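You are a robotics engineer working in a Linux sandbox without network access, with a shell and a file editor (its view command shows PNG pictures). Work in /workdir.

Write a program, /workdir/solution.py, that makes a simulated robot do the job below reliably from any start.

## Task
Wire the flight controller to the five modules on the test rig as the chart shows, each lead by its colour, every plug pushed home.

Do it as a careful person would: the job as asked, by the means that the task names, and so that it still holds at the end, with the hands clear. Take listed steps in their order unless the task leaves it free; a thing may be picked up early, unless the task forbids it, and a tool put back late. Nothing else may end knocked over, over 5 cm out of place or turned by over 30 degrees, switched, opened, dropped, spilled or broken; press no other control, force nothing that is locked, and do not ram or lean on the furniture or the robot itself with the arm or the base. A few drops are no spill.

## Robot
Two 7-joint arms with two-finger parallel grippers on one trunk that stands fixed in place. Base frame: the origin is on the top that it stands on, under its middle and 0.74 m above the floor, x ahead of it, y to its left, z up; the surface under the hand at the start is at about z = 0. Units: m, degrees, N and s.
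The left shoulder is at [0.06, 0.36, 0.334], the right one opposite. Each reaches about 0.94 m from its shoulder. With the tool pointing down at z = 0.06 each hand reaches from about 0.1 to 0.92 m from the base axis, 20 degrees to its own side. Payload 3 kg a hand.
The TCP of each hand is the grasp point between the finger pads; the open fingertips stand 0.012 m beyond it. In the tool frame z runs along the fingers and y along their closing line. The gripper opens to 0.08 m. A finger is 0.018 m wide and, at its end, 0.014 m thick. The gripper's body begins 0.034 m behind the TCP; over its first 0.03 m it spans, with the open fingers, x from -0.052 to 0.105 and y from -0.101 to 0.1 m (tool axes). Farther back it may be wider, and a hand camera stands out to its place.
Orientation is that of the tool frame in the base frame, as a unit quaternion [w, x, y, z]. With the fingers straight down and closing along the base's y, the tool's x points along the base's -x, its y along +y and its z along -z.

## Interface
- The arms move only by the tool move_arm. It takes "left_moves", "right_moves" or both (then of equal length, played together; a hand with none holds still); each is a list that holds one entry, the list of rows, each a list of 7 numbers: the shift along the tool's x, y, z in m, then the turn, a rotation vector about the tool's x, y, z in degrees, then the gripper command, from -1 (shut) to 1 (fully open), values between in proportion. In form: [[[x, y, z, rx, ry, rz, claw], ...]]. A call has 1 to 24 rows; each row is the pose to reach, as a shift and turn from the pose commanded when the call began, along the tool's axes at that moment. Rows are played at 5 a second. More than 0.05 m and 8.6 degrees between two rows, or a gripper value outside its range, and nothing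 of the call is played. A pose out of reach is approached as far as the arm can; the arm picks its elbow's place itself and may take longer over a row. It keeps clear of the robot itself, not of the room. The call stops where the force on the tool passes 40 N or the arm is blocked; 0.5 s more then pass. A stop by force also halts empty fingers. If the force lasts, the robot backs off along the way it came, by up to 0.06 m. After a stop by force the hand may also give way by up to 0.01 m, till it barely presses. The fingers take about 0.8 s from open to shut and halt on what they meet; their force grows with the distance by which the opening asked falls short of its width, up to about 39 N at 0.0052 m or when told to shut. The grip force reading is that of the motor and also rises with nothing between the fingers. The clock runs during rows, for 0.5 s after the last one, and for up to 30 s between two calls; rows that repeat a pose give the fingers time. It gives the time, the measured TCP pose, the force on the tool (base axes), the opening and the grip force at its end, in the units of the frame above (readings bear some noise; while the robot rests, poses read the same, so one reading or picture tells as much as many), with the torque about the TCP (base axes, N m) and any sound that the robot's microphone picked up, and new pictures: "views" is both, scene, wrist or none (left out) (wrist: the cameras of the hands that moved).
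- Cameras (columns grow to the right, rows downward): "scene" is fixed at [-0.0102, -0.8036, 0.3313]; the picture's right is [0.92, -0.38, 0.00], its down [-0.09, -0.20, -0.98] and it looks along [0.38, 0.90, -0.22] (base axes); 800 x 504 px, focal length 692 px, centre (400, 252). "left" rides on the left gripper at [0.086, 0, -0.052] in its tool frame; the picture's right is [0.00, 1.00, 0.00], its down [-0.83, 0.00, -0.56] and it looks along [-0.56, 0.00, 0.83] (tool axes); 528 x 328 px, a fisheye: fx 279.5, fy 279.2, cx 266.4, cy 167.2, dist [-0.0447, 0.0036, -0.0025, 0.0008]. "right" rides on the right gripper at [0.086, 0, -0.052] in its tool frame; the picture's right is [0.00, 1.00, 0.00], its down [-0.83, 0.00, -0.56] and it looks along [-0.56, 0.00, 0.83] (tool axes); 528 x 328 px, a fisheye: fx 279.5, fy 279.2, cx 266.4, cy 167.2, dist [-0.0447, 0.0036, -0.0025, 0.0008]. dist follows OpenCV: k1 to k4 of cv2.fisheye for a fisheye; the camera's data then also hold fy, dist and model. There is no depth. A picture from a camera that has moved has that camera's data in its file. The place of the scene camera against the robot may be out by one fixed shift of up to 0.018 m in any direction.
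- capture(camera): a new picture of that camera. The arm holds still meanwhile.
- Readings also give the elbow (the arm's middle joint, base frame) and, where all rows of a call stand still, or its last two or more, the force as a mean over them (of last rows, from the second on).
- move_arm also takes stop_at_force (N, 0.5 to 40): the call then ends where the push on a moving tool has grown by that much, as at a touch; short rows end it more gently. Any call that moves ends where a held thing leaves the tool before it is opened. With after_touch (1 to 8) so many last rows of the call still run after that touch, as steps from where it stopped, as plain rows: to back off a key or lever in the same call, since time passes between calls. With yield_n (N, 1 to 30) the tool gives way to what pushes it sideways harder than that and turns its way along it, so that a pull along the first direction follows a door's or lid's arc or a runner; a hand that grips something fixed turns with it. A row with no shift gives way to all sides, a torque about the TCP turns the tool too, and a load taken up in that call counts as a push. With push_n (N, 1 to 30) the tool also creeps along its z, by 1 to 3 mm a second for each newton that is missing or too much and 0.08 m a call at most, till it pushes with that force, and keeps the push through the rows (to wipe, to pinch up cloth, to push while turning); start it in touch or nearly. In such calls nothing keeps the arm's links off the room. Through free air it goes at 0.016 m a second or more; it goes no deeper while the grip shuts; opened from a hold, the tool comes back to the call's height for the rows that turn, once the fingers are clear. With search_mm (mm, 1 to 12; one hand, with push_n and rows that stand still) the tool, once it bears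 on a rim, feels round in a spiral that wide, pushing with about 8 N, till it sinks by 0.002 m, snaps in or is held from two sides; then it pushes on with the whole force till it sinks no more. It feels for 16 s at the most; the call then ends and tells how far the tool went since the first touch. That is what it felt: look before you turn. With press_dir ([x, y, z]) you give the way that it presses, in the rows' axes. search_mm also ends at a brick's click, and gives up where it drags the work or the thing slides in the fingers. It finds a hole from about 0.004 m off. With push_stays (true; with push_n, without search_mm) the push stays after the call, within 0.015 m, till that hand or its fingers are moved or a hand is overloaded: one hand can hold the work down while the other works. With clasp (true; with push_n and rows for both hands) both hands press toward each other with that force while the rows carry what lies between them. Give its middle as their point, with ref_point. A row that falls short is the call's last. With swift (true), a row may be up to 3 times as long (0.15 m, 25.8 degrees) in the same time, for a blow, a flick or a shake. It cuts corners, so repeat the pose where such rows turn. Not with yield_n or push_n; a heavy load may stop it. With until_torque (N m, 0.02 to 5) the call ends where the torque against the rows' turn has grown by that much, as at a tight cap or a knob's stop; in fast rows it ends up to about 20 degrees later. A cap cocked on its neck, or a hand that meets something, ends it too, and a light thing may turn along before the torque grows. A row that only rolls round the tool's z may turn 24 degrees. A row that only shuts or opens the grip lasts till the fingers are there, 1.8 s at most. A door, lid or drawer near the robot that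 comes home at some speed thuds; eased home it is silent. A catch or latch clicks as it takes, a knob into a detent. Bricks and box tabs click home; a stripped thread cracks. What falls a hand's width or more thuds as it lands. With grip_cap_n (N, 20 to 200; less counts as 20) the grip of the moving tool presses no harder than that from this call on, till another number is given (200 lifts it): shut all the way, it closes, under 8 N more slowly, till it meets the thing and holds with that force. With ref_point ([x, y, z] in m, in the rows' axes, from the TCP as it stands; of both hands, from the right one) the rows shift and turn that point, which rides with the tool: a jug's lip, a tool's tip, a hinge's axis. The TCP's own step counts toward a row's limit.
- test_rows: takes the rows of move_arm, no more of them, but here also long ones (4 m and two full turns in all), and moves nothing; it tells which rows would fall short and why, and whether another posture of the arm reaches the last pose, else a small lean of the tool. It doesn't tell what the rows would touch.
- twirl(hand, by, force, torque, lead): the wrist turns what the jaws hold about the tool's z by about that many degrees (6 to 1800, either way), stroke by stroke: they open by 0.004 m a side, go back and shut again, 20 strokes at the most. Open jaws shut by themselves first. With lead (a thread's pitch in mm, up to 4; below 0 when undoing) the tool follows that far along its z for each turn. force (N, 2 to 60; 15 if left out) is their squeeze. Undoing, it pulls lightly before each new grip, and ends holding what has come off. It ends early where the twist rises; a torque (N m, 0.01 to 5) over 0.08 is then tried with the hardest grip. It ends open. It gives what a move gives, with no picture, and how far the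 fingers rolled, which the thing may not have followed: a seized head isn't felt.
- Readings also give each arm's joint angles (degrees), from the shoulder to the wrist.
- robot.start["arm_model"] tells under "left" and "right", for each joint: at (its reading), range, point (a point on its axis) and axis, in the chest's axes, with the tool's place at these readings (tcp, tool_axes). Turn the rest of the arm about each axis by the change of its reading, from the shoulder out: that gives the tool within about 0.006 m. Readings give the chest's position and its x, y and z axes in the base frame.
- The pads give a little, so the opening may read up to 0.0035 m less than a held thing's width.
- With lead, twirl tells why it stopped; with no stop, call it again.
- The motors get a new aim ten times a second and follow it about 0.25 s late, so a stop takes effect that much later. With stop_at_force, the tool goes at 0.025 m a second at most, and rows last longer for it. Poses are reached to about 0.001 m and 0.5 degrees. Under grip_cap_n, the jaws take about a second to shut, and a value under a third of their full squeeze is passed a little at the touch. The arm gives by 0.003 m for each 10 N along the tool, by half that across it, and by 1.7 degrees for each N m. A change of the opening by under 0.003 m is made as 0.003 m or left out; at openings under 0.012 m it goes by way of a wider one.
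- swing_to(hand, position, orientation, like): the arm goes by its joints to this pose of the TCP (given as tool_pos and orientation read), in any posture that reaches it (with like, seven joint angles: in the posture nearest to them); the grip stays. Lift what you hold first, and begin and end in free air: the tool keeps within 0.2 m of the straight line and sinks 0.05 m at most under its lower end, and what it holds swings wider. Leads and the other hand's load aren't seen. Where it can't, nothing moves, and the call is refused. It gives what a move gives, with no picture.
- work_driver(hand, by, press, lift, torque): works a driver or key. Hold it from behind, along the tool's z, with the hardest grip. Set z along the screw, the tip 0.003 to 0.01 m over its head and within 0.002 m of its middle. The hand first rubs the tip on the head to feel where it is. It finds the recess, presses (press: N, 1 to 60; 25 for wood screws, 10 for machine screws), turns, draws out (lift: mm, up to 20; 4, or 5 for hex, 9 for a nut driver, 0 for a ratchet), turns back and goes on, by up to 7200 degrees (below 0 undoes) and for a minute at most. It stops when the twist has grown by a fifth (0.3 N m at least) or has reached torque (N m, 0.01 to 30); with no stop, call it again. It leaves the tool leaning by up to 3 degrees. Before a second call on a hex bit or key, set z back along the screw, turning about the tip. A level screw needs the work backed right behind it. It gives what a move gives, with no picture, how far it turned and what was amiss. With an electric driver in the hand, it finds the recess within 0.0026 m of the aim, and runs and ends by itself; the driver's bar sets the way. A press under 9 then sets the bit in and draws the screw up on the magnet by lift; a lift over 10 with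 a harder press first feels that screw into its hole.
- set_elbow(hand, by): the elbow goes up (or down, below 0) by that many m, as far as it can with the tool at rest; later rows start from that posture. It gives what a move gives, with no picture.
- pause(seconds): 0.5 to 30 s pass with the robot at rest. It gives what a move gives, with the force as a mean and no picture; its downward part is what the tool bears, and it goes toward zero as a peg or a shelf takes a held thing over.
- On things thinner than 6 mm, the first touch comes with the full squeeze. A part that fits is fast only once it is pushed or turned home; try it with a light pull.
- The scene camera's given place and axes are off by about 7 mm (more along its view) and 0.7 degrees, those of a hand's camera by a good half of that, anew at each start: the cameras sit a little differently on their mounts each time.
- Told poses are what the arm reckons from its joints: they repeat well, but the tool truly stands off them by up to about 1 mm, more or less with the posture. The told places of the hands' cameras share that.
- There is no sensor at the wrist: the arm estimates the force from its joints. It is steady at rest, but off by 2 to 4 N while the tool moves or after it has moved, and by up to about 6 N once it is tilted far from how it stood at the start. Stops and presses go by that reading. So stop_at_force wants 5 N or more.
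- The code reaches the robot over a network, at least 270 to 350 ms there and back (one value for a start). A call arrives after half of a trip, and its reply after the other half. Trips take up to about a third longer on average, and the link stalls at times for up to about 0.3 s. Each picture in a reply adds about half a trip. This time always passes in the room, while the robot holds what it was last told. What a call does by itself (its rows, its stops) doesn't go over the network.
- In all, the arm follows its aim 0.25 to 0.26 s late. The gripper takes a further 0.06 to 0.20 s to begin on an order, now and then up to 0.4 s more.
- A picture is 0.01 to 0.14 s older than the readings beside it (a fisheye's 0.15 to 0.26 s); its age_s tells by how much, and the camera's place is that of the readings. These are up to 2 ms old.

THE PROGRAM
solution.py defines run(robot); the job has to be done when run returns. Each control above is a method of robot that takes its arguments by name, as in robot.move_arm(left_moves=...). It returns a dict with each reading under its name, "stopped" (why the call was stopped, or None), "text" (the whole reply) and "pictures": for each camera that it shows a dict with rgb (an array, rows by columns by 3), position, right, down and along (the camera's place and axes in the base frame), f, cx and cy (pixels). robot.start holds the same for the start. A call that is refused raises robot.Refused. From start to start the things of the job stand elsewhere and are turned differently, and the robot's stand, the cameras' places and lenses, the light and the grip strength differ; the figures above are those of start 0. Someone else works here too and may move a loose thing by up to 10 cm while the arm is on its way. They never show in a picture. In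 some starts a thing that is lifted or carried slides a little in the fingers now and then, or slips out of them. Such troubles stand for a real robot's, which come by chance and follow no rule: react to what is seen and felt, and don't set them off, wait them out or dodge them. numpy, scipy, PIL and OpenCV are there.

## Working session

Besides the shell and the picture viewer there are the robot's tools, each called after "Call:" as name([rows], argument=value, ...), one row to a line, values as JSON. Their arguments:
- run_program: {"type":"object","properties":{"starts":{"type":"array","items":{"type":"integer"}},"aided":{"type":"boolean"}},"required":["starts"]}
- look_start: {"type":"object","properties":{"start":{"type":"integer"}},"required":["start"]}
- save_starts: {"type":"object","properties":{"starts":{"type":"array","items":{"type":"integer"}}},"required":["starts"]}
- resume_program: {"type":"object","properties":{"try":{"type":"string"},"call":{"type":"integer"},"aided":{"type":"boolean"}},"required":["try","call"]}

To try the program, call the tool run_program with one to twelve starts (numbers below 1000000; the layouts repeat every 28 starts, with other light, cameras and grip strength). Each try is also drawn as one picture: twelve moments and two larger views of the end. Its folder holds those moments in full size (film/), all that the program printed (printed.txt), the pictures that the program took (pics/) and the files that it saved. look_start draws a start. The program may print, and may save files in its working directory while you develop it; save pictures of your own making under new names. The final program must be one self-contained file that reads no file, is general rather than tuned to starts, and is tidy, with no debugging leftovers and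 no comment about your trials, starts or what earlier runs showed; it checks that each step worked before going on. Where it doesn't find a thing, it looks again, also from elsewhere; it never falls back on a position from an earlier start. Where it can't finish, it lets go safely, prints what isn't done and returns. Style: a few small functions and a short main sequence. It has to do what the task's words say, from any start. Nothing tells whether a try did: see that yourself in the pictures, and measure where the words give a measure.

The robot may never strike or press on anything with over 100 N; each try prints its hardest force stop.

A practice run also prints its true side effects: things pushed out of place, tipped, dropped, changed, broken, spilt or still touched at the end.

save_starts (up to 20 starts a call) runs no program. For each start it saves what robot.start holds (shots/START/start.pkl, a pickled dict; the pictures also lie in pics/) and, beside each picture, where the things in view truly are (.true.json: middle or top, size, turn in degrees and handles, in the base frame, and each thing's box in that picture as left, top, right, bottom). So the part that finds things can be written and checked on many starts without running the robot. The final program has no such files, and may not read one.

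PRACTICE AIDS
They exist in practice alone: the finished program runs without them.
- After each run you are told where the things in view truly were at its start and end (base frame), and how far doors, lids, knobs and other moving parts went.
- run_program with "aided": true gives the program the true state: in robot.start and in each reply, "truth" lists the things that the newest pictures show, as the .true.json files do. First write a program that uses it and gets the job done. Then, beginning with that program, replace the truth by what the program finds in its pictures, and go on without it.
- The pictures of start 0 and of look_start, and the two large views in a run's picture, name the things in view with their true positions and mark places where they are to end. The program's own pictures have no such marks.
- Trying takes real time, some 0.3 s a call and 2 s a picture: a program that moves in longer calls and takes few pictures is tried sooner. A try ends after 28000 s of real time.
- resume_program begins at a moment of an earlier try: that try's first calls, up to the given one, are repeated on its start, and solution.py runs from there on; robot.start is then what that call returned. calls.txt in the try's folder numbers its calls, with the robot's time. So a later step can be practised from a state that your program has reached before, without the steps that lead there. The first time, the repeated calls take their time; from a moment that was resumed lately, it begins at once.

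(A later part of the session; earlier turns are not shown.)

Call:
run_program(starts=[225,227,229,230,232,235,236,239,242,248,249,251])

```text
start 225: the program ran to its end; ended at 1946 s after 743 calls; force stops 3, the hardest at 43 N; side effects: none; picture: runs/040_start225/film.png
truly, at the start (base frame, m): yellow lead middle [0.24, -0.175, 0.003]; yellow plug middle [0.361, -0.147, 0.007], turned -101.0 degrees; yellow plug middle [0.34, -0.249, 0.007], turned -101.0 degrees; blue lead middle [0.271, 0.182, 0.004]; blue plug middle [0.393, 0.205, 0.007], turned -104.0 degrees; blue plug middle [0.368, 0.104, 0.007], turned -104.0 degrees; red lead middle [0.263, 0.107, 0.003]; red plug middle [0.372, 0.165, 0.007], turned -87.0 degrees; red plug middle [0.378, 0.061, 0.007], turned -87.0 degrees; green lead middle [0.261, -0.407, 0.003]; green plug middle [0.342, -0.313, 0.007], turned -66.0 degrees; green plug middle [0.385, -0.408, 0.007], turned -66.0 degrees; white lead middle [0.304, -0.128, 0.004]; white plug middle [0.419, -0.084, 0.007], turned -94.0 degrees; white plug middle [0.412, -0.188, 0.007], turned -94.0 degrees; wiring chart middle [0.67, -0.087, 0.133], turned -91.0 degrees
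truly, at the end (base frame, m): yellow lead middle [0.356, -0.062, 0.017]; yellow plug middle [0.452, 0.055, 0.036], turned -90.0 degrees; yellow plug middle [0.452, -0.185, 0.036], turned -90.0 degrees; blue lead middle [0.35, 0.114, 0.016]; blue plug middle [0.452, 0.22, 0.036], turned -90.0 degrees; blue plug middle [0.452, 0.015, 0.036], turned -90.0 degrees; red lead middle [0.373, -0.181, 0.025]; red plug middle [0.452, -0.025, 0.036], turned -89.0 degrees; red plug middle [0.452, -0.335, 0.036], turned -90.0 degrees; green lead middle [0.35, 0.037, 0.015]; green plug middle [0.452, 0.135, 0.036], turned -90.0 degrees; green plug middle [0.452, -0.065, 0.036], turned -90.0 degrees; white lead middle [0.346, -0.17, 0.017]; white plug middle [0.452, -0.105, 0.036], turned -90.0 degrees; white plug middle [0.452, -0.26, 0.036], turned 89.0 degrees
[743] All five leads are plugged in and pushed home.
clock 1946.1 calls 743

start 227: the program ran to its end; ended at 2341 s after 858 calls; force stops 1, the hardest at 40 N; side effects: none; picture: runs/040_start227/film.png
truly, at the start (base frame, m): yellow lead middle [0.197, -0.167, 0.003]; yellow plug middle [0.298, -0.138, 0.007], turned -100.0 degrees; yellow plug middle [0.312, -0.166, 0.007], turned -64.0 degrees; blue lead middle [0.296, 0.385, 0.003]; blue plug middle [0.419, 0.369, 0.007], turned -122.0 degrees; blue plug middle [0.363, 0.281, 0.007], turned -122.0 degrees; red lead middle [0.17, 0.03, 0.004]; red plug middle [0.284, 0.08, 0.007], turned -92.0 degrees; red plug middle [0.281, -0.025, 0.007], turned -89.0 degrees; green lead middle [0.269, -0.427, 0.003]; green plug middle [0.352, -0.335, 0.007], turned -67.0 degrees; green plug middle [0.392, -0.431, 0.007], turned -67.0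 degrees; white lead middle [0.256, -0.04, 0.003]; white plug middle [0.37, 0.002, 0.007], turned -95.0 degrees; white plug middle [0.364, -0.102, 0.007], turned -93.0 degrees; wiring chart middle [0.619, -0.05, 0.133], turned -90.0 degrees
truly, at the end (base frame, m): yellow lead middle [0.306, -0.065, 0.014]; yellow plug middle [0.402, 0.055, 0.036], turned -90.0 degrees; yellow plug middle [0.402, -0.185, 0.036], turned -90.0 degrees; blue lead middle [0.303, 0.105, 0.023]; blue plug middle [0.402, 0.22, 0.036], turned 90.0 degrees; blue plug middle [0.402, 0.015, 0.036], turned -90.0 degrees; red lead middle [0.325, -0.179, 0.021]; red plug middle [0.402, -0.025, 0.036], turned -90.0 degrees; red plug middle [0.402, -0.335, 0.036], turned -90.0 degrees; green lead middle [0.302, 0.036, 0.013]; green plug middle [0.402, 0.135, 0.036], turned -90.0 degrees; green plug middle [0.402, -0.065, 0.036], turned -90.0 degrees; white lead middle [0.296, -0.186, 0.013]; white plug middle [0.402, -0.105, 0.036], turned -90.0 degrees; white plug middle [0.402, -0.26, 0.036], turned -90.0 degrees
[420] Trying again: the plug has slid back in the fingers.
[516] Trying again: something was in the way of the fingers.
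[858] All five leads are plugged in and pushed home.
clock 2340.8 calls 858

start 229: the program ran to its end; ended at 2366 s after 914 calls; force stops 1, the hardest at 42 N; side effects: none; picture: runs/040_start229/film.png
truly, at the start (base frame, m): yellow lead middle [0.299, -0.241, 0.003]; yellow plug middle [0.388, -0.156, 0.007], turned -71.0 degrees; yellow plug middle [0.422, -0.254, 0.007], turned -71.0 degrees; blue lead middle [0.272, 0.217, 0.003]; blue plug middle [0.352, 0.31, 0.007], turned -66.0 degrees; blue plug middle [0.396, 0.216, 0.007], turned -66.0 degrees; red lead middle [0.212, 0.078, 0.003]; red plug middle [0.317, 0.143, 0.007], turned -83.0 degrees; red plug middle [0.329, 0.039, 0.007], turned -83.0 degrees; green lead middle [0.238, -0.438, 0.003]; green plug middle [0.324, -0.349, 0.007], turned -69.0 degrees; green plug middle [0.361, -0.446, 0.007], turned -69.0 degrees; white lead middle [0.302, -0.058, 0.003]; white plug middle [0.402, 0.015, 0.007], turned -78.0 degrees; white plug middle [0.423, -0.087, 0.007], turned -78.0 degrees; wiring chart middle [0.669, -0.05, 0.133], turned -90.0 degrees
truly, at the end (base frame, m): yellow lead middle [0.356, -0.063, 0.015]; yellow plug middle [0.452, 0.055, 0.036], turned -90.0 degrees; yellow plug middle [0.452, -0.185, 0.036], turned -90.0 degrees; blue lead middle [0.35, 0.11, 0.018]; blue plug middle [0.452, 0.22, 0.036], turned -90.0 degrees; blue plug middle [0.452, 0.015, 0.036], turned -90.0 degrees; red lead middle [0.374, -0.181, 0.023]; red plug middle [0.452, -0.025, 0.036], turned -90.0 degrees; red plug middle [0.452, -0.335, 0.036], turned -90.0 degrees; green lead middle [0.35, 0.037, 0.014]; green plug middle [0.452, 0.135, 0.036], turned -90.0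 degrees; green plug middle [0.452, -0.065, 0.036], turned -90.0 degrees; white lead middle [0.346, -0.179, 0.015]; white plug middle [0.452, -0.105, 0.036], turned -90.0 degrees; white plug middle [0.452, -0.26, 0.036], turned -90.0 degrees
[185] Trying again: the hand did not get to where the lead goes.
[222] Trying again: the yellow plug sits at a bad angle in the fingers.
[243] Trying again: the fingers did not close on the yellow plug's sides.
[280] Trying again: the hand did not get to where the lead goes.
[318] Trying again: the yellow plug sits at a bad angle in the fingers.
[914] All five leads are plugged in and pushed home.
clock 2365.5 calls 914

start 230: the program ran to its end; ended at 1924 s after 740 calls; force stops 0; side effects: none; picture: runs/040_start230/film.png
truly, at the start (base frame, m): yellow lead middle [0.23, -0.224, 0.003]; yellow plug middle [0.329, -0.15, 0.007], turned -78.0 degrees; yellow plug middle [0.35, -0.252, 0.007], turned -78.0 degrees; blue lead middle [0.303, 0.29, 0.003]; blue plug middle [0.426, 0.304, 0.007], turned -109.0 degrees; blue plug middle [0.393, 0.205, 0.007], turned -109.0 degrees; red lead middle [0.234, 0.053, 0.004]; red plug middle [0.353, 0.086, 0.007], turned -99.0 degrees; red plug middle [0.336, -0.017, 0.007], turned -99.0 degrees; green lead middle [0.239, -0.442, 0.003]; green plug middle [0.319, -0.349, 0.007], turned -66.0 degrees; green plug middle [0.362, -0.443, 0.007], turned -66.0 degrees; white lead middle [0.309, -0.018, 0.003]; white plug middle [0.42, 0.036, 0.007], turned -89.0 degrees; white plug middle [0.423, -0.068, 0.007], turned -89.0 degrees; wiring chart middle [0.667, -0.038, 0.133], turned -90.0 degrees
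truly, at the end (base frame, m): yellow lead middle [0.356, -0.065, 0.014]; yellow plug middle [0.452, 0.055, 0.036], turned -90.0 degrees; yellow plug middle [0.452, -0.185, 0.036], turned -90.0 degrees; blue lead middle [0.35, 0.113, 0.017]; blue plug middle [0.452, 0.22, 0.036], turned -90.0 degrees; blue plug middle [0.452, 0.015, 0.036], turned -90.0 degrees; red lead middle [0.374, -0.181, 0.023]; red plug middle [0.452, -0.025, 0.036], turned -90.0 degrees; red plug middle [0.452, -0.335, 0.036], turned -90.0 degrees; green lead middle [0.35, 0.037, 0.014]; green plug middle [0.452, 0.135, 0.036], turned -90.0 degrees; green plug middle [0.452, -0.065, 0.036], turned -90.0 degrees; white lead middle [0.346, -0.179, 0.014]; white plug middle [0.452, -0.105, 0.036], turned -90.0 degrees; white plug middle [0.452, -0.26, 0.036], turned -90.0 degrees
[740] All five leads are plugged in and pushed home.
clock 1923.4 calls 740

start 232: the program ran to its end; ended at 1968 s after 751 calls; force stops 1, the hardest at 40 N; side effects: none; picture: runs/040_start232/film.png
truly, at the start (base frame, m): yellow lead middle [0.199, -0.008, 0.003]; yellow plug middle [0.311, 0.045, 0.007], turned -89.0 degrees; yellow plug middle [0.311, -0.06, 0.007], turned -90.0 degrees; blue lead middle [0.27, 0.456, 0.003]; blue plug middle [0.393, 0.442, 0.007], turned -121.0 degrees; blue plug middle [0.338, 0.353, 0.007], turned -121.0 degrees; red lead middle [0.28, 0.202, 0.003]; red plug middle [0.395, 0.248, 0.007], turned -93.0 degrees; red plug middle [0.39, 0.144, 0.007], turned -93.0 degrees; green lead middle [0.193, -0.212, 0.003]; green plug middle [0.316, -0.221, 0.007], turned -119.0 degrees; green plug middle [0.266, -0.312, 0.007], turned -119.0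 degrees; white lead middle [0.296, 0.089, 0.003]; white plug middle [0.419, 0.101, 0.007], turned -110.0 degrees; white plug middle [0.384, 0.003, 0.007], turned -109.0 degrees; wiring chart middle [0.669, 0.05, 0.133], turned -90.0 degrees
truly, at the end (base frame, m): yellow lead middle [0.356, 0.037, 0.015]; yellow plug middle [0.452, 0.155, 0.036], turned -90.0 degrees; yellow plug middle [0.452, -0.085, 0.036], turned -90.0 degrees; blue lead middle [0.35, 0.215, 0.016]; blue plug middle [0.452, 0.32, 0.036], turned -90.0 degrees; blue plug middle [0.452, 0.115, 0.036], turned -90.0 degrees; red lead middle [0.376, -0.079, 0.016]; red plug middle [0.452, 0.075, 0.036], turned -90.0 degrees; red plug middle [0.452, -0.235, 0.036], turned -91.0 degrees; green lead middle [0.35, 0.137, 0.015]; green plug middle [0.452, 0.235, 0.036], turned -90.0 degrees; green plug middle [0.452, 0.035, 0.036], turned -90.0 degrees; white lead middle [0.349, -0.102, 0.024]; white plug middle [0.452, -0.005, 0.036], turned 90.0 degrees; white plug middle [0.452, -0.16, 0.036], turned -90.0 degrees
[751] All five leads are plugged in and pushed home.
clock 1967.9 calls 751

start 235: the program ran to its end; ended at 2155 s after 780 calls; force stops 2, the hardest at 40 N; side effects: none; picture: runs/040_start235/film.png
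truly, at the start (base frame, m): yellow lead middle [0.2, -0.188, 0.003]; yellow plug middle [0.312, -0.135, 0.007], turned -89.0 degrees; yellow plug middle [0.313, -0.239, 0.007], turned -89.0 degrees; blue lead middle [0.197, 0.108, 0.003]; blue plug middle [0.29, 0.19, 0.007], turned -73.0 degrees; blue plug middle [0.32, 0.09, 0.007], turned -73.0 degrees; red lead middle [0.261, 0.078, 0.004]; red plug middle [0.366, 0.143, 0.007], turned -82.0 degrees; red plug middle [0.38, 0.04, 0.007], turned -82.0 degrees; green lead middle [0.254, -0.45, 0.003]; green plug middle [0.322, -0.346, 0.007], turned -58.0 degrees; green plug middle [0.377, -0.434, 0.007], turned -58.0 degrees; white lead middle [0.281, -0.073, 0.003]; white plug middle [0.389, -0.03, 0.007], turned -85.0 degrees; white plug middle [0.397, -0.133, 0.007], turned -85.0 degrees; wiring chart middle [0.665, -0.051, 0.133], turned -91.0 degrees
truly, at the end (base frame, m): yellow lead middle [0.356, -0.065, 0.015]; yellow plug middle [0.452, 0.055, 0.036], turned -90.0 degrees; yellow plug middle [0.452, -0.185, 0.036], turned -90.0 degrees; blue lead middle [0.35, 0.119, 0.016]; blue plug middle [0.452, 0.22, 0.036], turned -90.0 degrees; blue plug middle [0.452, 0.015, 0.036], turned -90.0 degrees; red lead middle [0.374, -0.181, 0.025]; red plug middle [0.452, -0.025, 0.036], turned -90.0 degrees; red plug middle [0.452, -0.335, 0.036], turned -90.0 degrees; green lead middle [0.35, 0.034, 0.015]; green plug middle [0.452, 0.135, 0.036], turned -89.0 degrees; green plug middle [0.452, -0.065, 0.036], turned -90.0 degrees; white lead middle [0.345, -0.179, 0.021]; white plug middle [0.452, -0.26, 0.036], turned -90.0 degrees; white plug middle [0.452, -0.105, 0.036], turned 90.0 degrees
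[780] All five leads are plugged in and pushed home.
clock 2154.7 calls 780

start 236: the program ran to its end; ended at 1908 s after 742 calls; force stops 4, the hardest at 41 N; side effects: none; picture: runs/040_start236/film.png
truly, at the start (base frame, m): yellow lead middle [0.268, -0.176, 0.003]; yellow plug middle [0.386, -0.14, 0.007], turned -98.0 degrees; yellow plug middle [0.372, -0.243, 0.007], turned -98.0 degrees; blue lead middle [0.239, 0.306, 0.003]; blue plug middle [0.359, 0.335, 0.007], turned -101.0 degrees; blue plug middle [0.339, 0.233, 0.007], turned -101.0 degrees; red lead middle [0.205, 0.096, 0.003]; red plug middle [0.323, 0.133, 0.007], turned -97.0 degrees; red plug middle [0.309, 0.03, 0.007], turned -97.0 degrees; green lead middle [0.247, -0.297, 0.003]; green plug middle [0.371, -0.296, 0.007], turned -115.0 degrees; green plug middle [0.327, -0.391, 0.007], turned -114.0 degrees; white lead middle [0.318, 0.009, 0.005]; white plug middle [0.414, 0.102, 0.007], turned -105.0 degrees; white plug middle [0.388, 0.001, 0.007], turned -105.0 degrees; wiring chart middle [0.663, -0.067, 0.133], turned -90.0 degrees
truly, at the end (base frame, m): yellow lead middle [0.356, -0.065, 0.014]; yellow plug middle [0.452, 0.055, 0.036], turned -90.0 degrees; yellow plug middle [0.452, -0.185, 0.036], turned -90.0 degrees; blue lead middle [0.35, 0.112, 0.018]; blue plug middle [0.452, 0.22, 0.036], turned -90.0 degrees; blue plug middle [0.452, 0.015, 0.036], turned -90.0 degrees; red lead middle [0.374, -0.181, 0.023]; red plug middle [0.452, -0.025, 0.036], turned -90.0 degrees; red plug middle [0.452, -0.335, 0.036], turned -90.0 degrees; green lead middle [0.35, 0.038, 0.015]; green plug middle [0.452, 0.135, 0.036], turned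 -89.0 degrees; green plug middle [0.452, -0.065, 0.036], turned -90.0 degrees; white lead middle [0.368, -0.227, 0.018]; white plug middle [0.452, -0.105, 0.036], turned -90.0 degrees; white plug middle [0.452, -0.26, 0.036], turned -90.0 degrees
[742] All five leads are plugged in and pushed home.
clock 1908.1 calls 742

start 239: the program ran to its end; ended at 1951 s after 748 calls; force stops 2, the hardest at 40 N; side effects: none; picture: runs/040_start239/film.png
truly, at the start (base frame, m): yellow lead middle [0.263, -0.18, 0.003]; yellow plug middle [0.386, -0.194, 0.007], turned -122.0 degrees; yellow plug middle [0.332, -0.283, 0.007], turned -122.0 degrees; blue lead middle [0.254, 0.324, 0.003]; blue plug middle [0.375, 0.352, 0.007], turned -102.0 degrees; blue plug middle [0.354, 0.25, 0.007], turned -102.0 degrees; red lead middle [0.25, 0.141, 0.004]; red plug middle [0.363, 0.188, 0.007], turned -92.0 degrees; red plug middle [0.362, 0.079, 0.007], turned -97.0 degrees; green lead middle [0.287, -0.372, 0.003]; green plug middle [0.404, -0.331, 0.007], turned -95.0 degrees; green plug middle [0.394, -0.434, 0.007], turned -95.0 degrees; white lead middle [0.312, 0.057, 0.003]; white plug middle [0.425, 0.111, 0.007], turned -91.0 degrees; white plug middle [0.423, 0.007, 0.007], turned -89.0 degrees; wiring chart middle [0.669, -0.05, 0.133], turned -90.0 degrees
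truly, at the end (base frame, m): yellow lead middle [0.356, -0.065, 0.014]; yellow plug middle [0.452, 0.055, 0.036], turned -90.0 degrees; yellow plug middle [0.452, -0.185, 0.036], turned -90.0 degrees; blue lead middle [0.35, 0.112, 0.018]; blue plug middle [0.452, 0.22, 0.036], turned -90.0 degrees; blue plug middle [0.452, 0.015, 0.036], turned -90.0 degrees; red lead middle [0.374, -0.18, 0.022]; red plug middle [0.452, -0.025, 0.036], turned -90.0 degrees; red plug middle [0.452, -0.335, 0.036], turned -90.0 degrees; green lead middle [0.35, 0.039, 0.015]; green plug middle [0.452, 0.135, 0.036], turned -90.0 degrees; green plug middle [0.452, -0.065, 0.036], turned -90.0 degrees; white lead middle [0.346, -0.185, 0.014]; white plug middle [0.452, -0.105, 0.036], turned -90.0 degrees; white plug middle [0.452, -0.26, 0.036], turned -90.0 degrees
[748] All five leads are plugged in and pushed home.
clock 1951.1 calls 748

start 242: the program ran to its end; ended at 2063 s after 771 calls; force stops 1, the hardest at 40 N; side effects: none; picture: runs/040_start242/film.png
truly, at the start (base frame, m): yellow lead middle [0.204, -0.163, 0.003]; yellow plug middle [0.299, -0.084, 0.007], turned -75.0 degrees; yellow plug middle [0.326, -0.185, 0.007], turned -75.0 degrees; blue lead middle [0.215, 0.044, 0.003]; blue plug middle [0.292, 0.141, 0.007], turned -63.0 degrees; blue plug middle [0.339, 0.048, 0.007], turned -63.0 degrees; red lead middle [0.288, 0.021, 0.004]; red plug middle [0.373, 0.11, 0.007], turned -68.0 degrees; red plug middle [0.412, 0.013, 0.007], turned -68.0 degrees; green lead middle [0.301, -0.461, 0.003]; green plug middle [0.377, -0.364, 0.007], turned -63.0 degrees; green plug middle [0.425, -0.456, 0.007], turned -63.0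 degrees; white lead middle [0.296, -0.168, 0.004]; white plug middle [0.411, -0.123, 0.007], turned -93.0 degrees; white plug middle [0.405, -0.227, 0.007], turned -94.0 degrees; wiring chart middle [0.669, -0.1, 0.133], turned -90.0 degrees
truly, at the end (base frame, m): yellow lead middle [0.356, -0.115, 0.015]; yellow plug middle [0.452, 0.005, 0.036], turned -90.0 degrees; yellow plug middle [0.452, -0.235, 0.036], turned -90.0 degrees; blue lead middle [0.359, 0.046, 0.025]; blue plug middle [0.452, 0.17, 0.036], turned 90.0 degrees; blue plug middle [0.452, -0.035, 0.036], turned -90.0 degrees; red lead middle [0.374, -0.228, 0.023]; red plug middle [0.452, -0.075, 0.036], turned -90.0 degrees; red plug middle [0.452, -0.385, 0.036], turned -90.0 degrees; green lead middle [0.351, -0.008, 0.014]; green plug middle [0.452, 0.085, 0.036], turned -90.0 degrees; green plug middle [0.452, -0.115, 0.036], turned -90.0 degrees; white lead middle [0.346, -0.235, 0.014]; white plug middle [0.452, -0.155, 0.036], turned -90.0 degrees; white plug middle [0.452, -0.31, 0.036], turned -90.0 degrees
[771] All five leads are plugged in and pushed home.
clock 2063.1 calls 771

start 248: the program ran to its end; ended at 1936 s after 753 calls; force stops 3, the hardest at 42 N; side effects: none; picture: runs/040_start248/film.png
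truly, at the start (base frame, m): yellow lead middle [0.168, -0.13, 0.003]; yellow plug middle [0.274, -0.067, 0.007], turned -83.0 degrees; yellow plug middle [0.285, -0.17, 0.007], turned -84.0 degrees; blue lead middle [0.306, 0.349, 0.003]; blue plug middle [0.429, 0.33, 0.007], turned -123.0 degrees; blue plug middle [0.371, 0.243, 0.007], turned -123.0 degrees; red lead middle [0.235, 0.11, 0.003]; red plug middle [0.339, 0.178, 0.007], turned -81.0 degrees; red plug middle [0.354, 0.075, 0.007], turned -81.0 degrees; green lead middle [0.25, -0.32, 0.003]; green plug middle [0.325, -0.221, 0.007], turned -62.0 degrees; green plug middle [0.374, -0.314, 0.007], turned -62.0 degrees; white lead middle [0.295, -0.071, 0.003]; white plug middle [0.398, -0.045, 0.007], turned -85.0 degrees; white plug middle [0.407, -0.149, 0.007], turned -85.0 degrees; wiring chart middle [0.669, -0.05, 0.133], turned -90.0 degrees
truly, at the end (base frame, m): yellow lead middle [0.361, -0.052, 0.02]; yellow plug middle [0.452, 0.055, 0.036], turned -90.0 degrees; yellow plug middle [0.452, -0.185, 0.036], turned 90.0 degrees; blue lead middle [0.35, 0.112, 0.017]; blue plug middle [0.452, 0.22, 0.036], turned -90.0 degrees; blue plug middle [0.452, 0.015, 0.036], turned -90.0 degrees; red lead middle [0.373, -0.179, 0.028]; red plug middle [0.452, -0.025, 0.036], turned -90.0 degrees; red plug middle [0.452, -0.335, 0.036], turned -90.0 degrees; green lead middle [0.349, 0.036, 0.016]; green plug middle [0.452, 0.135, 0.036], turned -90.0 degrees; green plug middle [0.452, -0.065, 0.036], turned -90.0 degrees; white lead middle [0.368, -0.16, 0.026]; white plug middle [0.452, -0.105, 0.036], turned 90.0 degrees; white plug middle [0.452, -0.26, 0.036], turned -90.0 degrees
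[753] All five leads are plugged in and pushed home.
clock 1935.5 calls 753

start 249: the program ran to its end; ended at 2190 s after 830 calls; force stops 1, the hardest at 41 N; side effects: none; picture: runs/040_start249/film.png
truly, at the start (base frame, m): yellow lead middle [0.237, -0.244, 0.004]; yellow plug middle [0.36, -0.209, 0.007], turned -97.0 degrees; yellow plug middle [0.335, -0.312, 0.007], turned -96.0 degrees; blue lead middle [0.204, 0.178, 0.003]; blue plug middle [0.328, 0.174, 0.007], turned -117.0 degrees; blue plug middle [0.281, 0.081, 0.007], turned -117.0 degrees; red lead middle [0.27, -0.076, 0.003]; red plug middle [0.36, 0.007, 0.007], turned -70.0 degrees; red plug middle [0.393, -0.088, 0.007], turned -77.0 degrees; green lead middle [0.26, -0.343, 0.003]; green plug middle [0.382, -0.365, 0.007], turned -124.0 degrees; green plug middle [0.322, -0.45, 0.007], turned -124.0 degrees; white lead middle [0.265, -0.087, 0.004]; white plug middle [0.398, -0.038, 0.007], turned -88.0 degrees; white plug middle [0.352, -0.15, 0.007], turned -89.0 degrees; wiring chart middle [0.669, -0.1, 0.133], turned -90.0 degrees
truly, at the end (base frame, m): yellow lead middle [0.357, -0.115, 0.014]; yellow plug middle [0.452, 0.005, 0.036], turned -90.0 degrees; yellow plug middle [0.452, -0.235, 0.036], turned -90.0 degrees; blue lead middle [0.35, 0.062, 0.018]; blue plug middle [0.452, 0.17, 0.036], turned -90.0 degrees; blue plug middle [0.452, -0.035, 0.036], turned -90.0 degrees; red lead middle [0.377, -0.229, 0.025]; red plug middle [0.452, -0.385, 0.036], turned 90.0 degrees; red plug middle [0.452, -0.075, 0.036], turned 90.0 degrees; green lead middle [0.35, -0.011, 0.015]; green plug middle [0.452, 0.085, 0.036], turned -90.0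 degrees; green plug middle [0.452, -0.115, 0.036], turned -90.0 degrees; white lead middle [0.346, -0.229, 0.016]; white plug middle [0.452, -0.31, 0.036], turned 90.0 degrees; white plug middle [0.452, -0.155, 0.036], turned 90.0 degrees
[325] Trying again: the fingers did not close on the green plug's sides.
[593] Trying again: the hand did not get to where the lead goes.
[830] All five leads are plugged in and pushed home.
clock 2189.4 calls 830

start 251: the program ran to its end; ended at 1934 s after 749 calls; force stops 3, the hardest at 41 N; side effects: none; picture: runs/040_start251/film.png
truly, at the start (base frame, m): yellow lead middle [0.295, -0.101, 0.004]; yellow plug middle [0.41, -0.056, 0.007], turned -88.0 degrees; yellow plug middle [0.404, -0.16, 0.007], turned -96.0 degrees; blue lead middle [0.26, 0.244, 0.003]; blue plug middle [0.334, 0.344, 0.007], turned -61.0 degrees; blue plug middle [0.384, 0.253, 0.007], turned -61.0 degrees; red lead middle [0.208, 0.116, 0.003]; red plug middle [0.331, 0.133, 0.007], turned -107.0 degrees; red plug middle [0.3, 0.033, 0.007], turned -107.0 degrees; green lead middle [0.238, -0.384, 0.003]; green plug middle [0.352, -0.336, 0.007], turned -92.0 degrees; green plug middle [0.348, -0.44, 0.007], turned -92.0 degrees; white lead middle [0.278, -0.091, 0.003]; white plug middle [0.363, -0.004, 0.007], turned -69.0 degrees; white plug middle [0.404, -0.099, 0.007], turned -71.0 degrees; wiring chart middle [0.669, -0.013, 0.133], turned -90.0 degrees
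truly, at the end (base frame, m): yellow lead middle [0.356, -0.067, 0.015]; yellow plug middle [0.452, 0.055, 0.036], turned -90.0 degrees; yellow plug middle [0.452, -0.185, 0.036], turned -90.0 degrees; blue lead middle [0.357, 0.098, 0.025]; blue plug middle [0.452, 0.22, 0.036], turned 90.0 degrees; blue plug middle [0.452, 0.015, 0.036], turned -90.0 degrees; red lead middle [0.374, -0.177, 0.025]; red plug middle [0.452, -0.025, 0.036], turned -90.0 degrees; red plug middle [0.452, -0.335, 0.036], turned -90.0 degrees; green lead middle [0.353, 0.051, 0.018]; green plug middle [0.452, 0.135, 0.036], turned -90.0 degrees; green plug middle [0.452, -0.065, 0.036], turned 90.0 degrees; white lead middle [0.346, -0.183, 0.014]; white plug middle [0.452, -0.105, 0.036], turned -90.0 degrees; white plug middle [0.452, -0.26, 0.036], turned -90.0 degrees
[749] All five leads are plugged in and pushed home.
clock 1933.8 calls 749
```

```bash
cd /workdir && for d in runs/040_*; do echo "$d  again:$(grep -c 'again index' $d/notes.txt) regr:$(grep regripped $d/notes.txt | sed 's/.*width://' | awk '{printf "%.1f ", $1*1000}') $(grep survey $d/notes.txt | tail -1 | grep -o 'latched:[0-9]*') first_again:$(grep -m1 'again index' $d/notes.txt | awk '{print $1}')"; grep -n "limit at\|heard\|move missed" $d/notes.txt | cut -d: -f2- | cut -c1-130; done
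```

```text
runs/040_start225  again:10 regr:17.2 17.0 17.0 17.0 17.2 17.0 17.0 17.0 17.0 17.0  latched:10 first_again:552
 85    ! move missed left:([0.129 0.44 0.0149] [-0.0005 -0.0001 0.0034 0.106 -0.0983 0.171] [-0.199 0.7 1.3])
582    ! move_arm stopped in row 3 (right hand): the force on the tool passed its limit at 43 N (the readings are from after the s
619    ! move_arm stopped in row 3 (left hand): the force on the tool passed its limit at 42 N (the readings are from after the st
729    ! move_arm stopped in row 3 (right hand): the force on the tool passed its limit at 41 N (the readings are from after the s
runs/040_start227  again:10 regr:16.9 17.1 17.2 17.2 17.2 17.2 17.2 17.2 17.2 17.2  latched:10 first_again:663
147    ! move missed left:([0.126 0.51 0.0141] [0.0006 0.0007 0.0026 0.106 0.128 -0.181] [-0.2 0.2 1.1])
170    ! move_arm  ['heard: thud']
416    ! move missed left:([-0.101 0.005 0.0151] [0.0009 -0.0004 0.004 0.317 -0.18 -0.211] [0.3 -0.3 0.9])
513    ! move missed left:([-0.118 -0.199 0.0286] [0.0048 -0.0005 0.0159 0.0474 0.524 -0.497] [0.399 -0.8 1])
749    ! move_arm stopped in row 3 (left hand): the force on the tool passed its limit at 40 N (the readings are from after the st
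runs/040_start229  again:10 regr:17.0 17.2 17.2 17.2 17.2 17.2 17.2 17.2 17.2 17.2  latched:10 first_again:723
174    ! move missed left:([-0.055 -0.135 0.16] [0.0053 -0.0155 0.0691 -14.2 -0.229 -30.3] [-0.2 -2.3 -1.9])
175    ! move missed left:([-0.055 -0.135 0.075] [0.0415 -0.0147 0.145 -14.2 -0.253 -29.8] [1 -2.5 -0.5])
176    ! move missed left:([-0.0656 -0.108 0.075] [0.0592 0.0001 0.128 0.107 -0.0318 -0.0235] [-0.3 -2.5 -0.9])
177    ! move missed left:([-0.0778 -0.108 0.075] [0.0634 -0.0081 0.114 0.324 -0.0798 0.446] [1 -3.4 -0.5])
178    ! move missed left:([-0.163 -0.075 0.075] [0.142 -0.0239 0.0728 -14.3 -0.0195 -28.4] [0.2 -2.7 0.3])
181    ! move missed left:([-0.0668 -0.104 0.022] [0.0101 -0.0007 0.024 -0.0227 -0.131 0.038] [-0.4 -1.5 -1.3])
186    ! move missed left:([-0.0668 -0.101 0.33] [-0.0577 -0.007 -0.139 -7.34 21.5 -27.5] [1.6 -3.3 -0.9])
267    ! move missed right:([-0.0657 -0.123 0.29] [-0.0553 0.001 0.0789 -0.294 0.239 -0.24] [-1.2 0.7 1.4])
268    ! move missed right:([-0.055 -0.135 0.16] [-0.0447 0.0026 0.208 -10.1 -0.1 -47] [-0.9 0.9 1.2])
269    ! move missed right:([-0.055 -0.135 0.075] [-0.0271 0.0032 0.29 -10.1 -0.1 -47] [-1 0.7 1.2])
270    ! move missed right:([-0.115 -0.071 0.075] [0.0522 0.0039 0.253 -0.367 0.139 -0.476] [0.4 0.5 0.8])
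271    ! move missed right:([-0.101 -0.015 0.075] [0.0822 0.0516 0.245 -10.6 0.054 -46.7] [-0.0999 1 1.9])
277    ! move missed right:([-0.118 -0.0688 0.022] [0.0256 0.0051 0.146 -0.727 0.948 -2.5] [-0.9 1.1 0.7])
278    ! move_arm  ['heard: thud']
281    ! move missed right:([-0.0898 -0.0318 0.33] [-0.0528 0.0433 -0.231 -6.27 11.7 -48.6] [0.5 -0.1 0.8])
282    ! move missed right:([-0.0898 -0.0318 0.33] [-0.046 0.0392 -0.209 0.0715 -0.507 0.511] [-0.7 0.2 1.3])
314    ! move missed left:([-0.101 -0.135 0.0151] [0.0014 0 0.007 0.365 -0.294 0.187] [0.4 -2.7 -0.2])
789    ! move_arm stopped in row 3 (left hand): the force on the tool passed its limit at 42 N (the readings are from after the st
runs/040_start230  again:10 regr:17.0 17.0 17.3 17.3 17.0 17.0 17.0 17.0 17.0 17.0  latched:10 first_again:550
runs/040_start232  again:10 regr:16.9 17.3 17.3 17.3 17.3 17.1 17.1 16.9 16.9 17.1  latched:10 first_again:559
108    ! move_arm  ['heard: thud']
699    ! move_arm stopped in row 3 (left hand): the force on the tool passed its limit at 40 N (the readings are from after the st
runs/040_start235  again:10 regr:17.0 17.0 17.0 17.0 17.0 17.0 17.0 17.3 17.0 17.0  latched:10 first_again:588
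618    ! move_arm stopped in row 3 (right hand): the force on the tool passed its limit at 40 N (the readings are from after the s
748    ! move_arm stopped in row 3 (left hand): the force on the tool passed its limit at 40 N (the readings are from after the st
runs/040_start236  again:10 regr:17.0 17.0 17.0 17.0 17.0 17.0 17.0 17.0 17.0 17.0  latched:10 first_again:548
115    ! move missed left:([0.126 0.51 0.0141] [0.0004 0.0001 0.0054 0.222 -0.101 -0.115] [-1.7 -0.997 3.3])
579    ! move_arm stopped in row 3 (right hand): the force on the tool passed its limit at 41 N (the readings are from after the s
598    ! move_arm stopped in row 3 (left hand): the force on the tool passed its limit at 40 N (the readings are from after the st
689    ! move_arm stopped in row 3 (left hand): the force on the tool passed its limit at 40 N (the readings are from after the st
728    ! move_arm stopped in row 3 (right hand): the force on the tool passed its limit at 41 N (the readings are from after the s
runs/040_start239  again:10 regr:17.0 17.0 17.0 17.0 17.0 17.4 17.4 17.0 17.0 17.0  latched:10 first_again:554
115    ! move missed left:([0.126 0.51 0.0141] [0.0001 0 0.0035 -0.104 0.242 0.329] [-0.2 1 3.2])
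566    ! move_arm stopped in row 3 (right hand): the force on the tool passed its limit at 40 N (the readings are from after the s
715    ! move_arm stopped in row 3 (left hand): the force on the tool passed its limit at 40 N (the readings are from after the st
runs/040_start242  again:10 regr:17.2 17.2 17.2 17.2 17.2 17.2 17.2 17.2 17.2 17.2  latched:10 first_again:580
531    ! move missed left:([-0.0988 -0.165 0.0141] [0.0001 -0.0004 0.0038 -0.343 0.242 0.0214] [-2.1 1.2 0.3])
591    ! move_arm stopped in row 3 (right hand): the force on the tool passed its limit at 40 N (the readings are from after the s
runs/040_start248  again:10 regr:16.8 17.0 17.0 16.8 17.0 17.0 17.0 16.8 17.0 17.0  latched:10 first_again:561
115    ! move missed right:([0.131 -0.44 0.0159] [-0.0011 -0.0005 0.0051 0.107 -0.149 0.0945] [-0.499 1.4 0])
145    ! move missed right:([0.129 -0.51 0.0149] [-0.0012 -0.0003 0.005 -0.231 -0.0984 0.0541] [0.7 -0.601 -0.4])
645    ! move_arm stopped in row 3 (left hand): the force on the tool passed its limit at 40 N (the readings are from after the st
682    ! move_arm stopped in row 3 (left hand): the force on the tool passed its limit at 42 N (the readings are from after the st
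739    ! move_arm stopped in row 3 (right hand): the force on the tool passed its limit at 40 N (the readings are from after the s
runs/040_start249  again:10 regr:16.9 16.9 16.9 16.9 17.1 16.9 16.9 16.9 16.9 16.9  latched:10 first_again:638
 86    ! move missed right:([0.129 -0.5 0.0149] [-0.0006 0.0004 0.0024 -0.107 0.0157 0.0649] [1.1 -0.303 -0.6])
146    ! move missed left:([0.126 0.51 0.0141] [0.0001 -0.0001 0.0038 0.104 0.0132 -0.16] [0.998 -0.803 -0.2])
495    ! move missed left:([-0.062 -0.243 0.15] [-0.0085 -0.0098 0.0111 -0.259 1.49 -0.323] [2.6 -0.207 -0.8])
588    ! move missed right:([-0.098 -0.405 0.075] [0.0121 -0.0479 -0.0033 0.568 3.44 -0.0413] [2.43 9.39 -1.4])
668    ! move_arm stopped in row 3 (left hand): the force on the tool passed its limit at 41 N (the readings are from after the st
runs/040_start251  again:10 regr:17.1 16.8 17.1 17.1 17.1 17.1 17.1 17.1 16.8 17.1  latched:10 first_again:557
569    ! move_arm stopped in row 3 (right hand): the force on the tool passed its limit at 41 N (the readings are from after the s
606    ! move_arm stopped in row 3 (left hand): the force on the tool passed its limit at 41 N (the readings are from after the st
624    ! move_arm stopped in row 3 (left hand): the force on the tool passed its limit at 40 N (the readings are from after the st
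```

View /workdir/runs/040_start225/film.png

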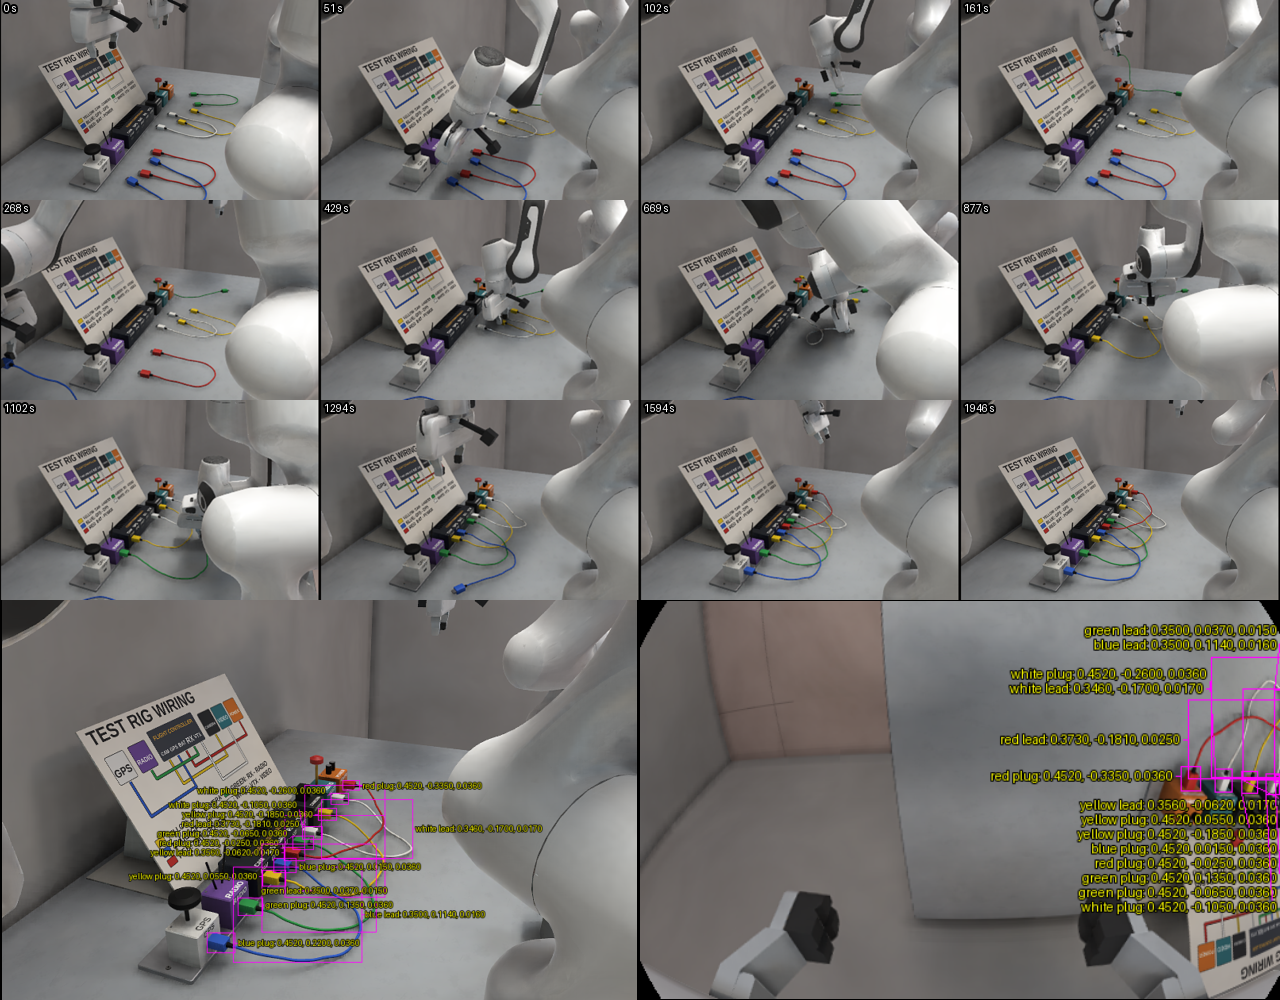

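```bash
cd /workdir && python3 dev/tl.py 040_start229 150 420 | cut -c1-900; echo; sed -n '1,400p' runs/040_start229/notes.txt | awk '$1>=165 && $1<=187' | cut -c1-260
```

```text
155 .......... L0 $0.9 y(-43,-205,18) L/25/0 7 ^-155,105 !reach(s at the shoulder)) [174>-55,-135,160 short71 F0,-2,-1] !reach(s at the shoulder)) [175>-55,-135,75 short151 F1,-2,0] !reach(s at the shoulder)) [176>-65,-108,75 short141 F0,-2,0] !reach(s at the shoulder)) [177>-77,-108,75 short130 F1,-3,0] !reach(s at the shoulder)) [178>-163,-75,75 short161 F0,-2,0] !reach(s at the shoulder)) !reach(s at the shoulder)) [181>-66,-104,22 short26 F0,-1,-1] => the hand did not get to where the  !reach(s at the shoulder)) [186>-66,-101,330 short150 F1,-3,0]
192 .......... L0 $0.1 y(-66,26,12) L/12/0 7 ^-110,105 held(0.3,-0.45,11.8) nohole => the yellow plug sits at a bad angl
228 .......... L0 $5.4 y(-118,-171,-80) L/0/0 2 ^-215,-35 b1.05 g19.0 => the fingers did not close on the y
249 .......... L0 $6.4 y(-128,124,141) R/12/0 7 ^-200,25 b-1.2 !reach(s at the shoulder)) [267>-65,-123,290 short96 F-1,0,1] !reach(s at the shoulder)) [268>-55,-135,160 short212 F0,0,1] !reach(s at the shoulder)) [269>-55,-135,75 short291 F-1,0,1] !reach(s at the shoulder)) [270>-115,-71,75 short258 F0,0,0] !reach(s at the shoulder)) [271>-101,-15,75 short263 F0,1,1] !reach(s at the shoulder)) !reach(s at the shoulder)) !reach(s at the shoulder)) !reach(s at the shoulder)) !reach(s at the shoulder)) !reach(s at the shoulder)) [277>-118,-68,22 short148 F0,1,0] heard: thud => the hand did not get to where the  !reach(s at the shoulder)) [281>-89,-31,330 short240 F0,0,0] !reach(s at the shoulder)) [282>-89,-31,330 short217 F0,0,1]
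288 .......... L0 $2.5 y(-190,62,-147) L/12/0 7 ^-110,105 b1.2 crowd[0.33 0] held(0.3,-2.4,14.4) !f [314>-101,-135,15 short7 F0,-2,0] => the yellow plug sits at a bad angl
324 .......... L0 $0.4 y(-89,-137,-35) L/12/0 7 ^-170,105 b1.05 SNAP6/-13.4 SNAP1/-17.3
366 .......#.. L1 $0.8 y(-159,92,70) R/12/0 2 held(0.45,-0.6,5.4) !f feel1.22 SNAP6/-13.8 SNAP1/-22.8
406 ..#....#.. L2 $0.7 g(132,-440,-26) R/12/0 1 ^-110,-15 b3.9

166 gripped width:0.0172 plug:y(-42,-204,18 s1.40) grasp:left/25/0 J:83 57 -23 86 -9 37 95
174    ! move_arm  ['left hand out of reach, approached as far as the arm can: row 5 (row 5: joint 1 at its end (1 is at the shoulder); short by 0.007 m and 3.0 degrees)']
174    ! move missed left:([-0.055 -0.135 0.16] [0.0053 -0.0155 0.0691 -14.2 -0.229 -30.3] [-0.2 -2.3 -1.9])
175    ! move_arm  ['left hand out of reach, approached as far as the arm can: row 1 (row 1: joint 1 at its end (1 is at the shoulder); short by 0.03 m and 6.0 degrees)']
175    ! move missed left:([-0.055 -0.135 0.075] [0.0415 -0.0147 0.145 -14.2 -0.253 -29.8] [1 -2.5 -0.5])
176    ! move_arm  ['left hand out of reach, approached as far as the arm can: row 1 (row 1: joint 1 at its end (1 is at the shoulder); short by 0.03 m and 0.0 degrees)']
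176    ! move missed left:([-0.0656 -0.108 0.075] [0.0592 0.0001 0.128 0.107 -0.0318 -0.0235] [-0.3 -2.5 -0.9])
177    ! move_arm  ['left hand out of reach, approached as far as the arm can: row 1 (row 1: joint 1 at its end (1 is at the shoulder); short by 0.024 m and 0.0 degrees)']
177    ! move missed left:([-0.0778 -0.108 0.075] [0.0634 -0.0081 0.114 0.324 -0.0798 0.446] [1 -3.4 -0.5])
178    ! move_arm  ['left hand out of reach, approached as far as the arm can: row 1 (row 1: joint 1 at its end (1 is at the shoulder); short by 0.028 m and 5.0 degrees)']
178    ! move missed left:([-0.163 -0.075 0.075] [0.142 -0.0239 0.0728 -14.3 -0.0195 -28.4] [0.2 -2.7 0.3])
179    ! move_arm  ['left hand out of reach, approached as far as the arm can: row 6 (row 6: joint 1 at its end (1 is at the shoulder); short by 0.006 m and 0.0 degrees)']
181    ! move_arm  ['left hand out of reach, approached as far as the arm can: row 3 (row 3: joint 1, 2 at its end (1 is at the shoulder); short by 0.005 m and 0.0 degrees']
181    ! move missed left:([-0.0668 -0.104 0.022] [0.0101 -0.0007 0.024 -0.0227 -0.131 0.038] [-0.4 -1.5 -1.3])
185 PRINT Trying again: the hand did not get to where the lead goes.
186    ! move_arm  ['left hand out of reach, approached as far as the arm can: row 1 (row 1: joint 1 at its end (1 is at the shoulder); short by 0.009 m and 2.0 degrees)']
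186    ! move missed left:([-0.0668 -0.101 0.33] [-0.0577 -0.007 -0.139 -7.34 21.5 -27.5] [1.6 -3.3 -0.9])
```

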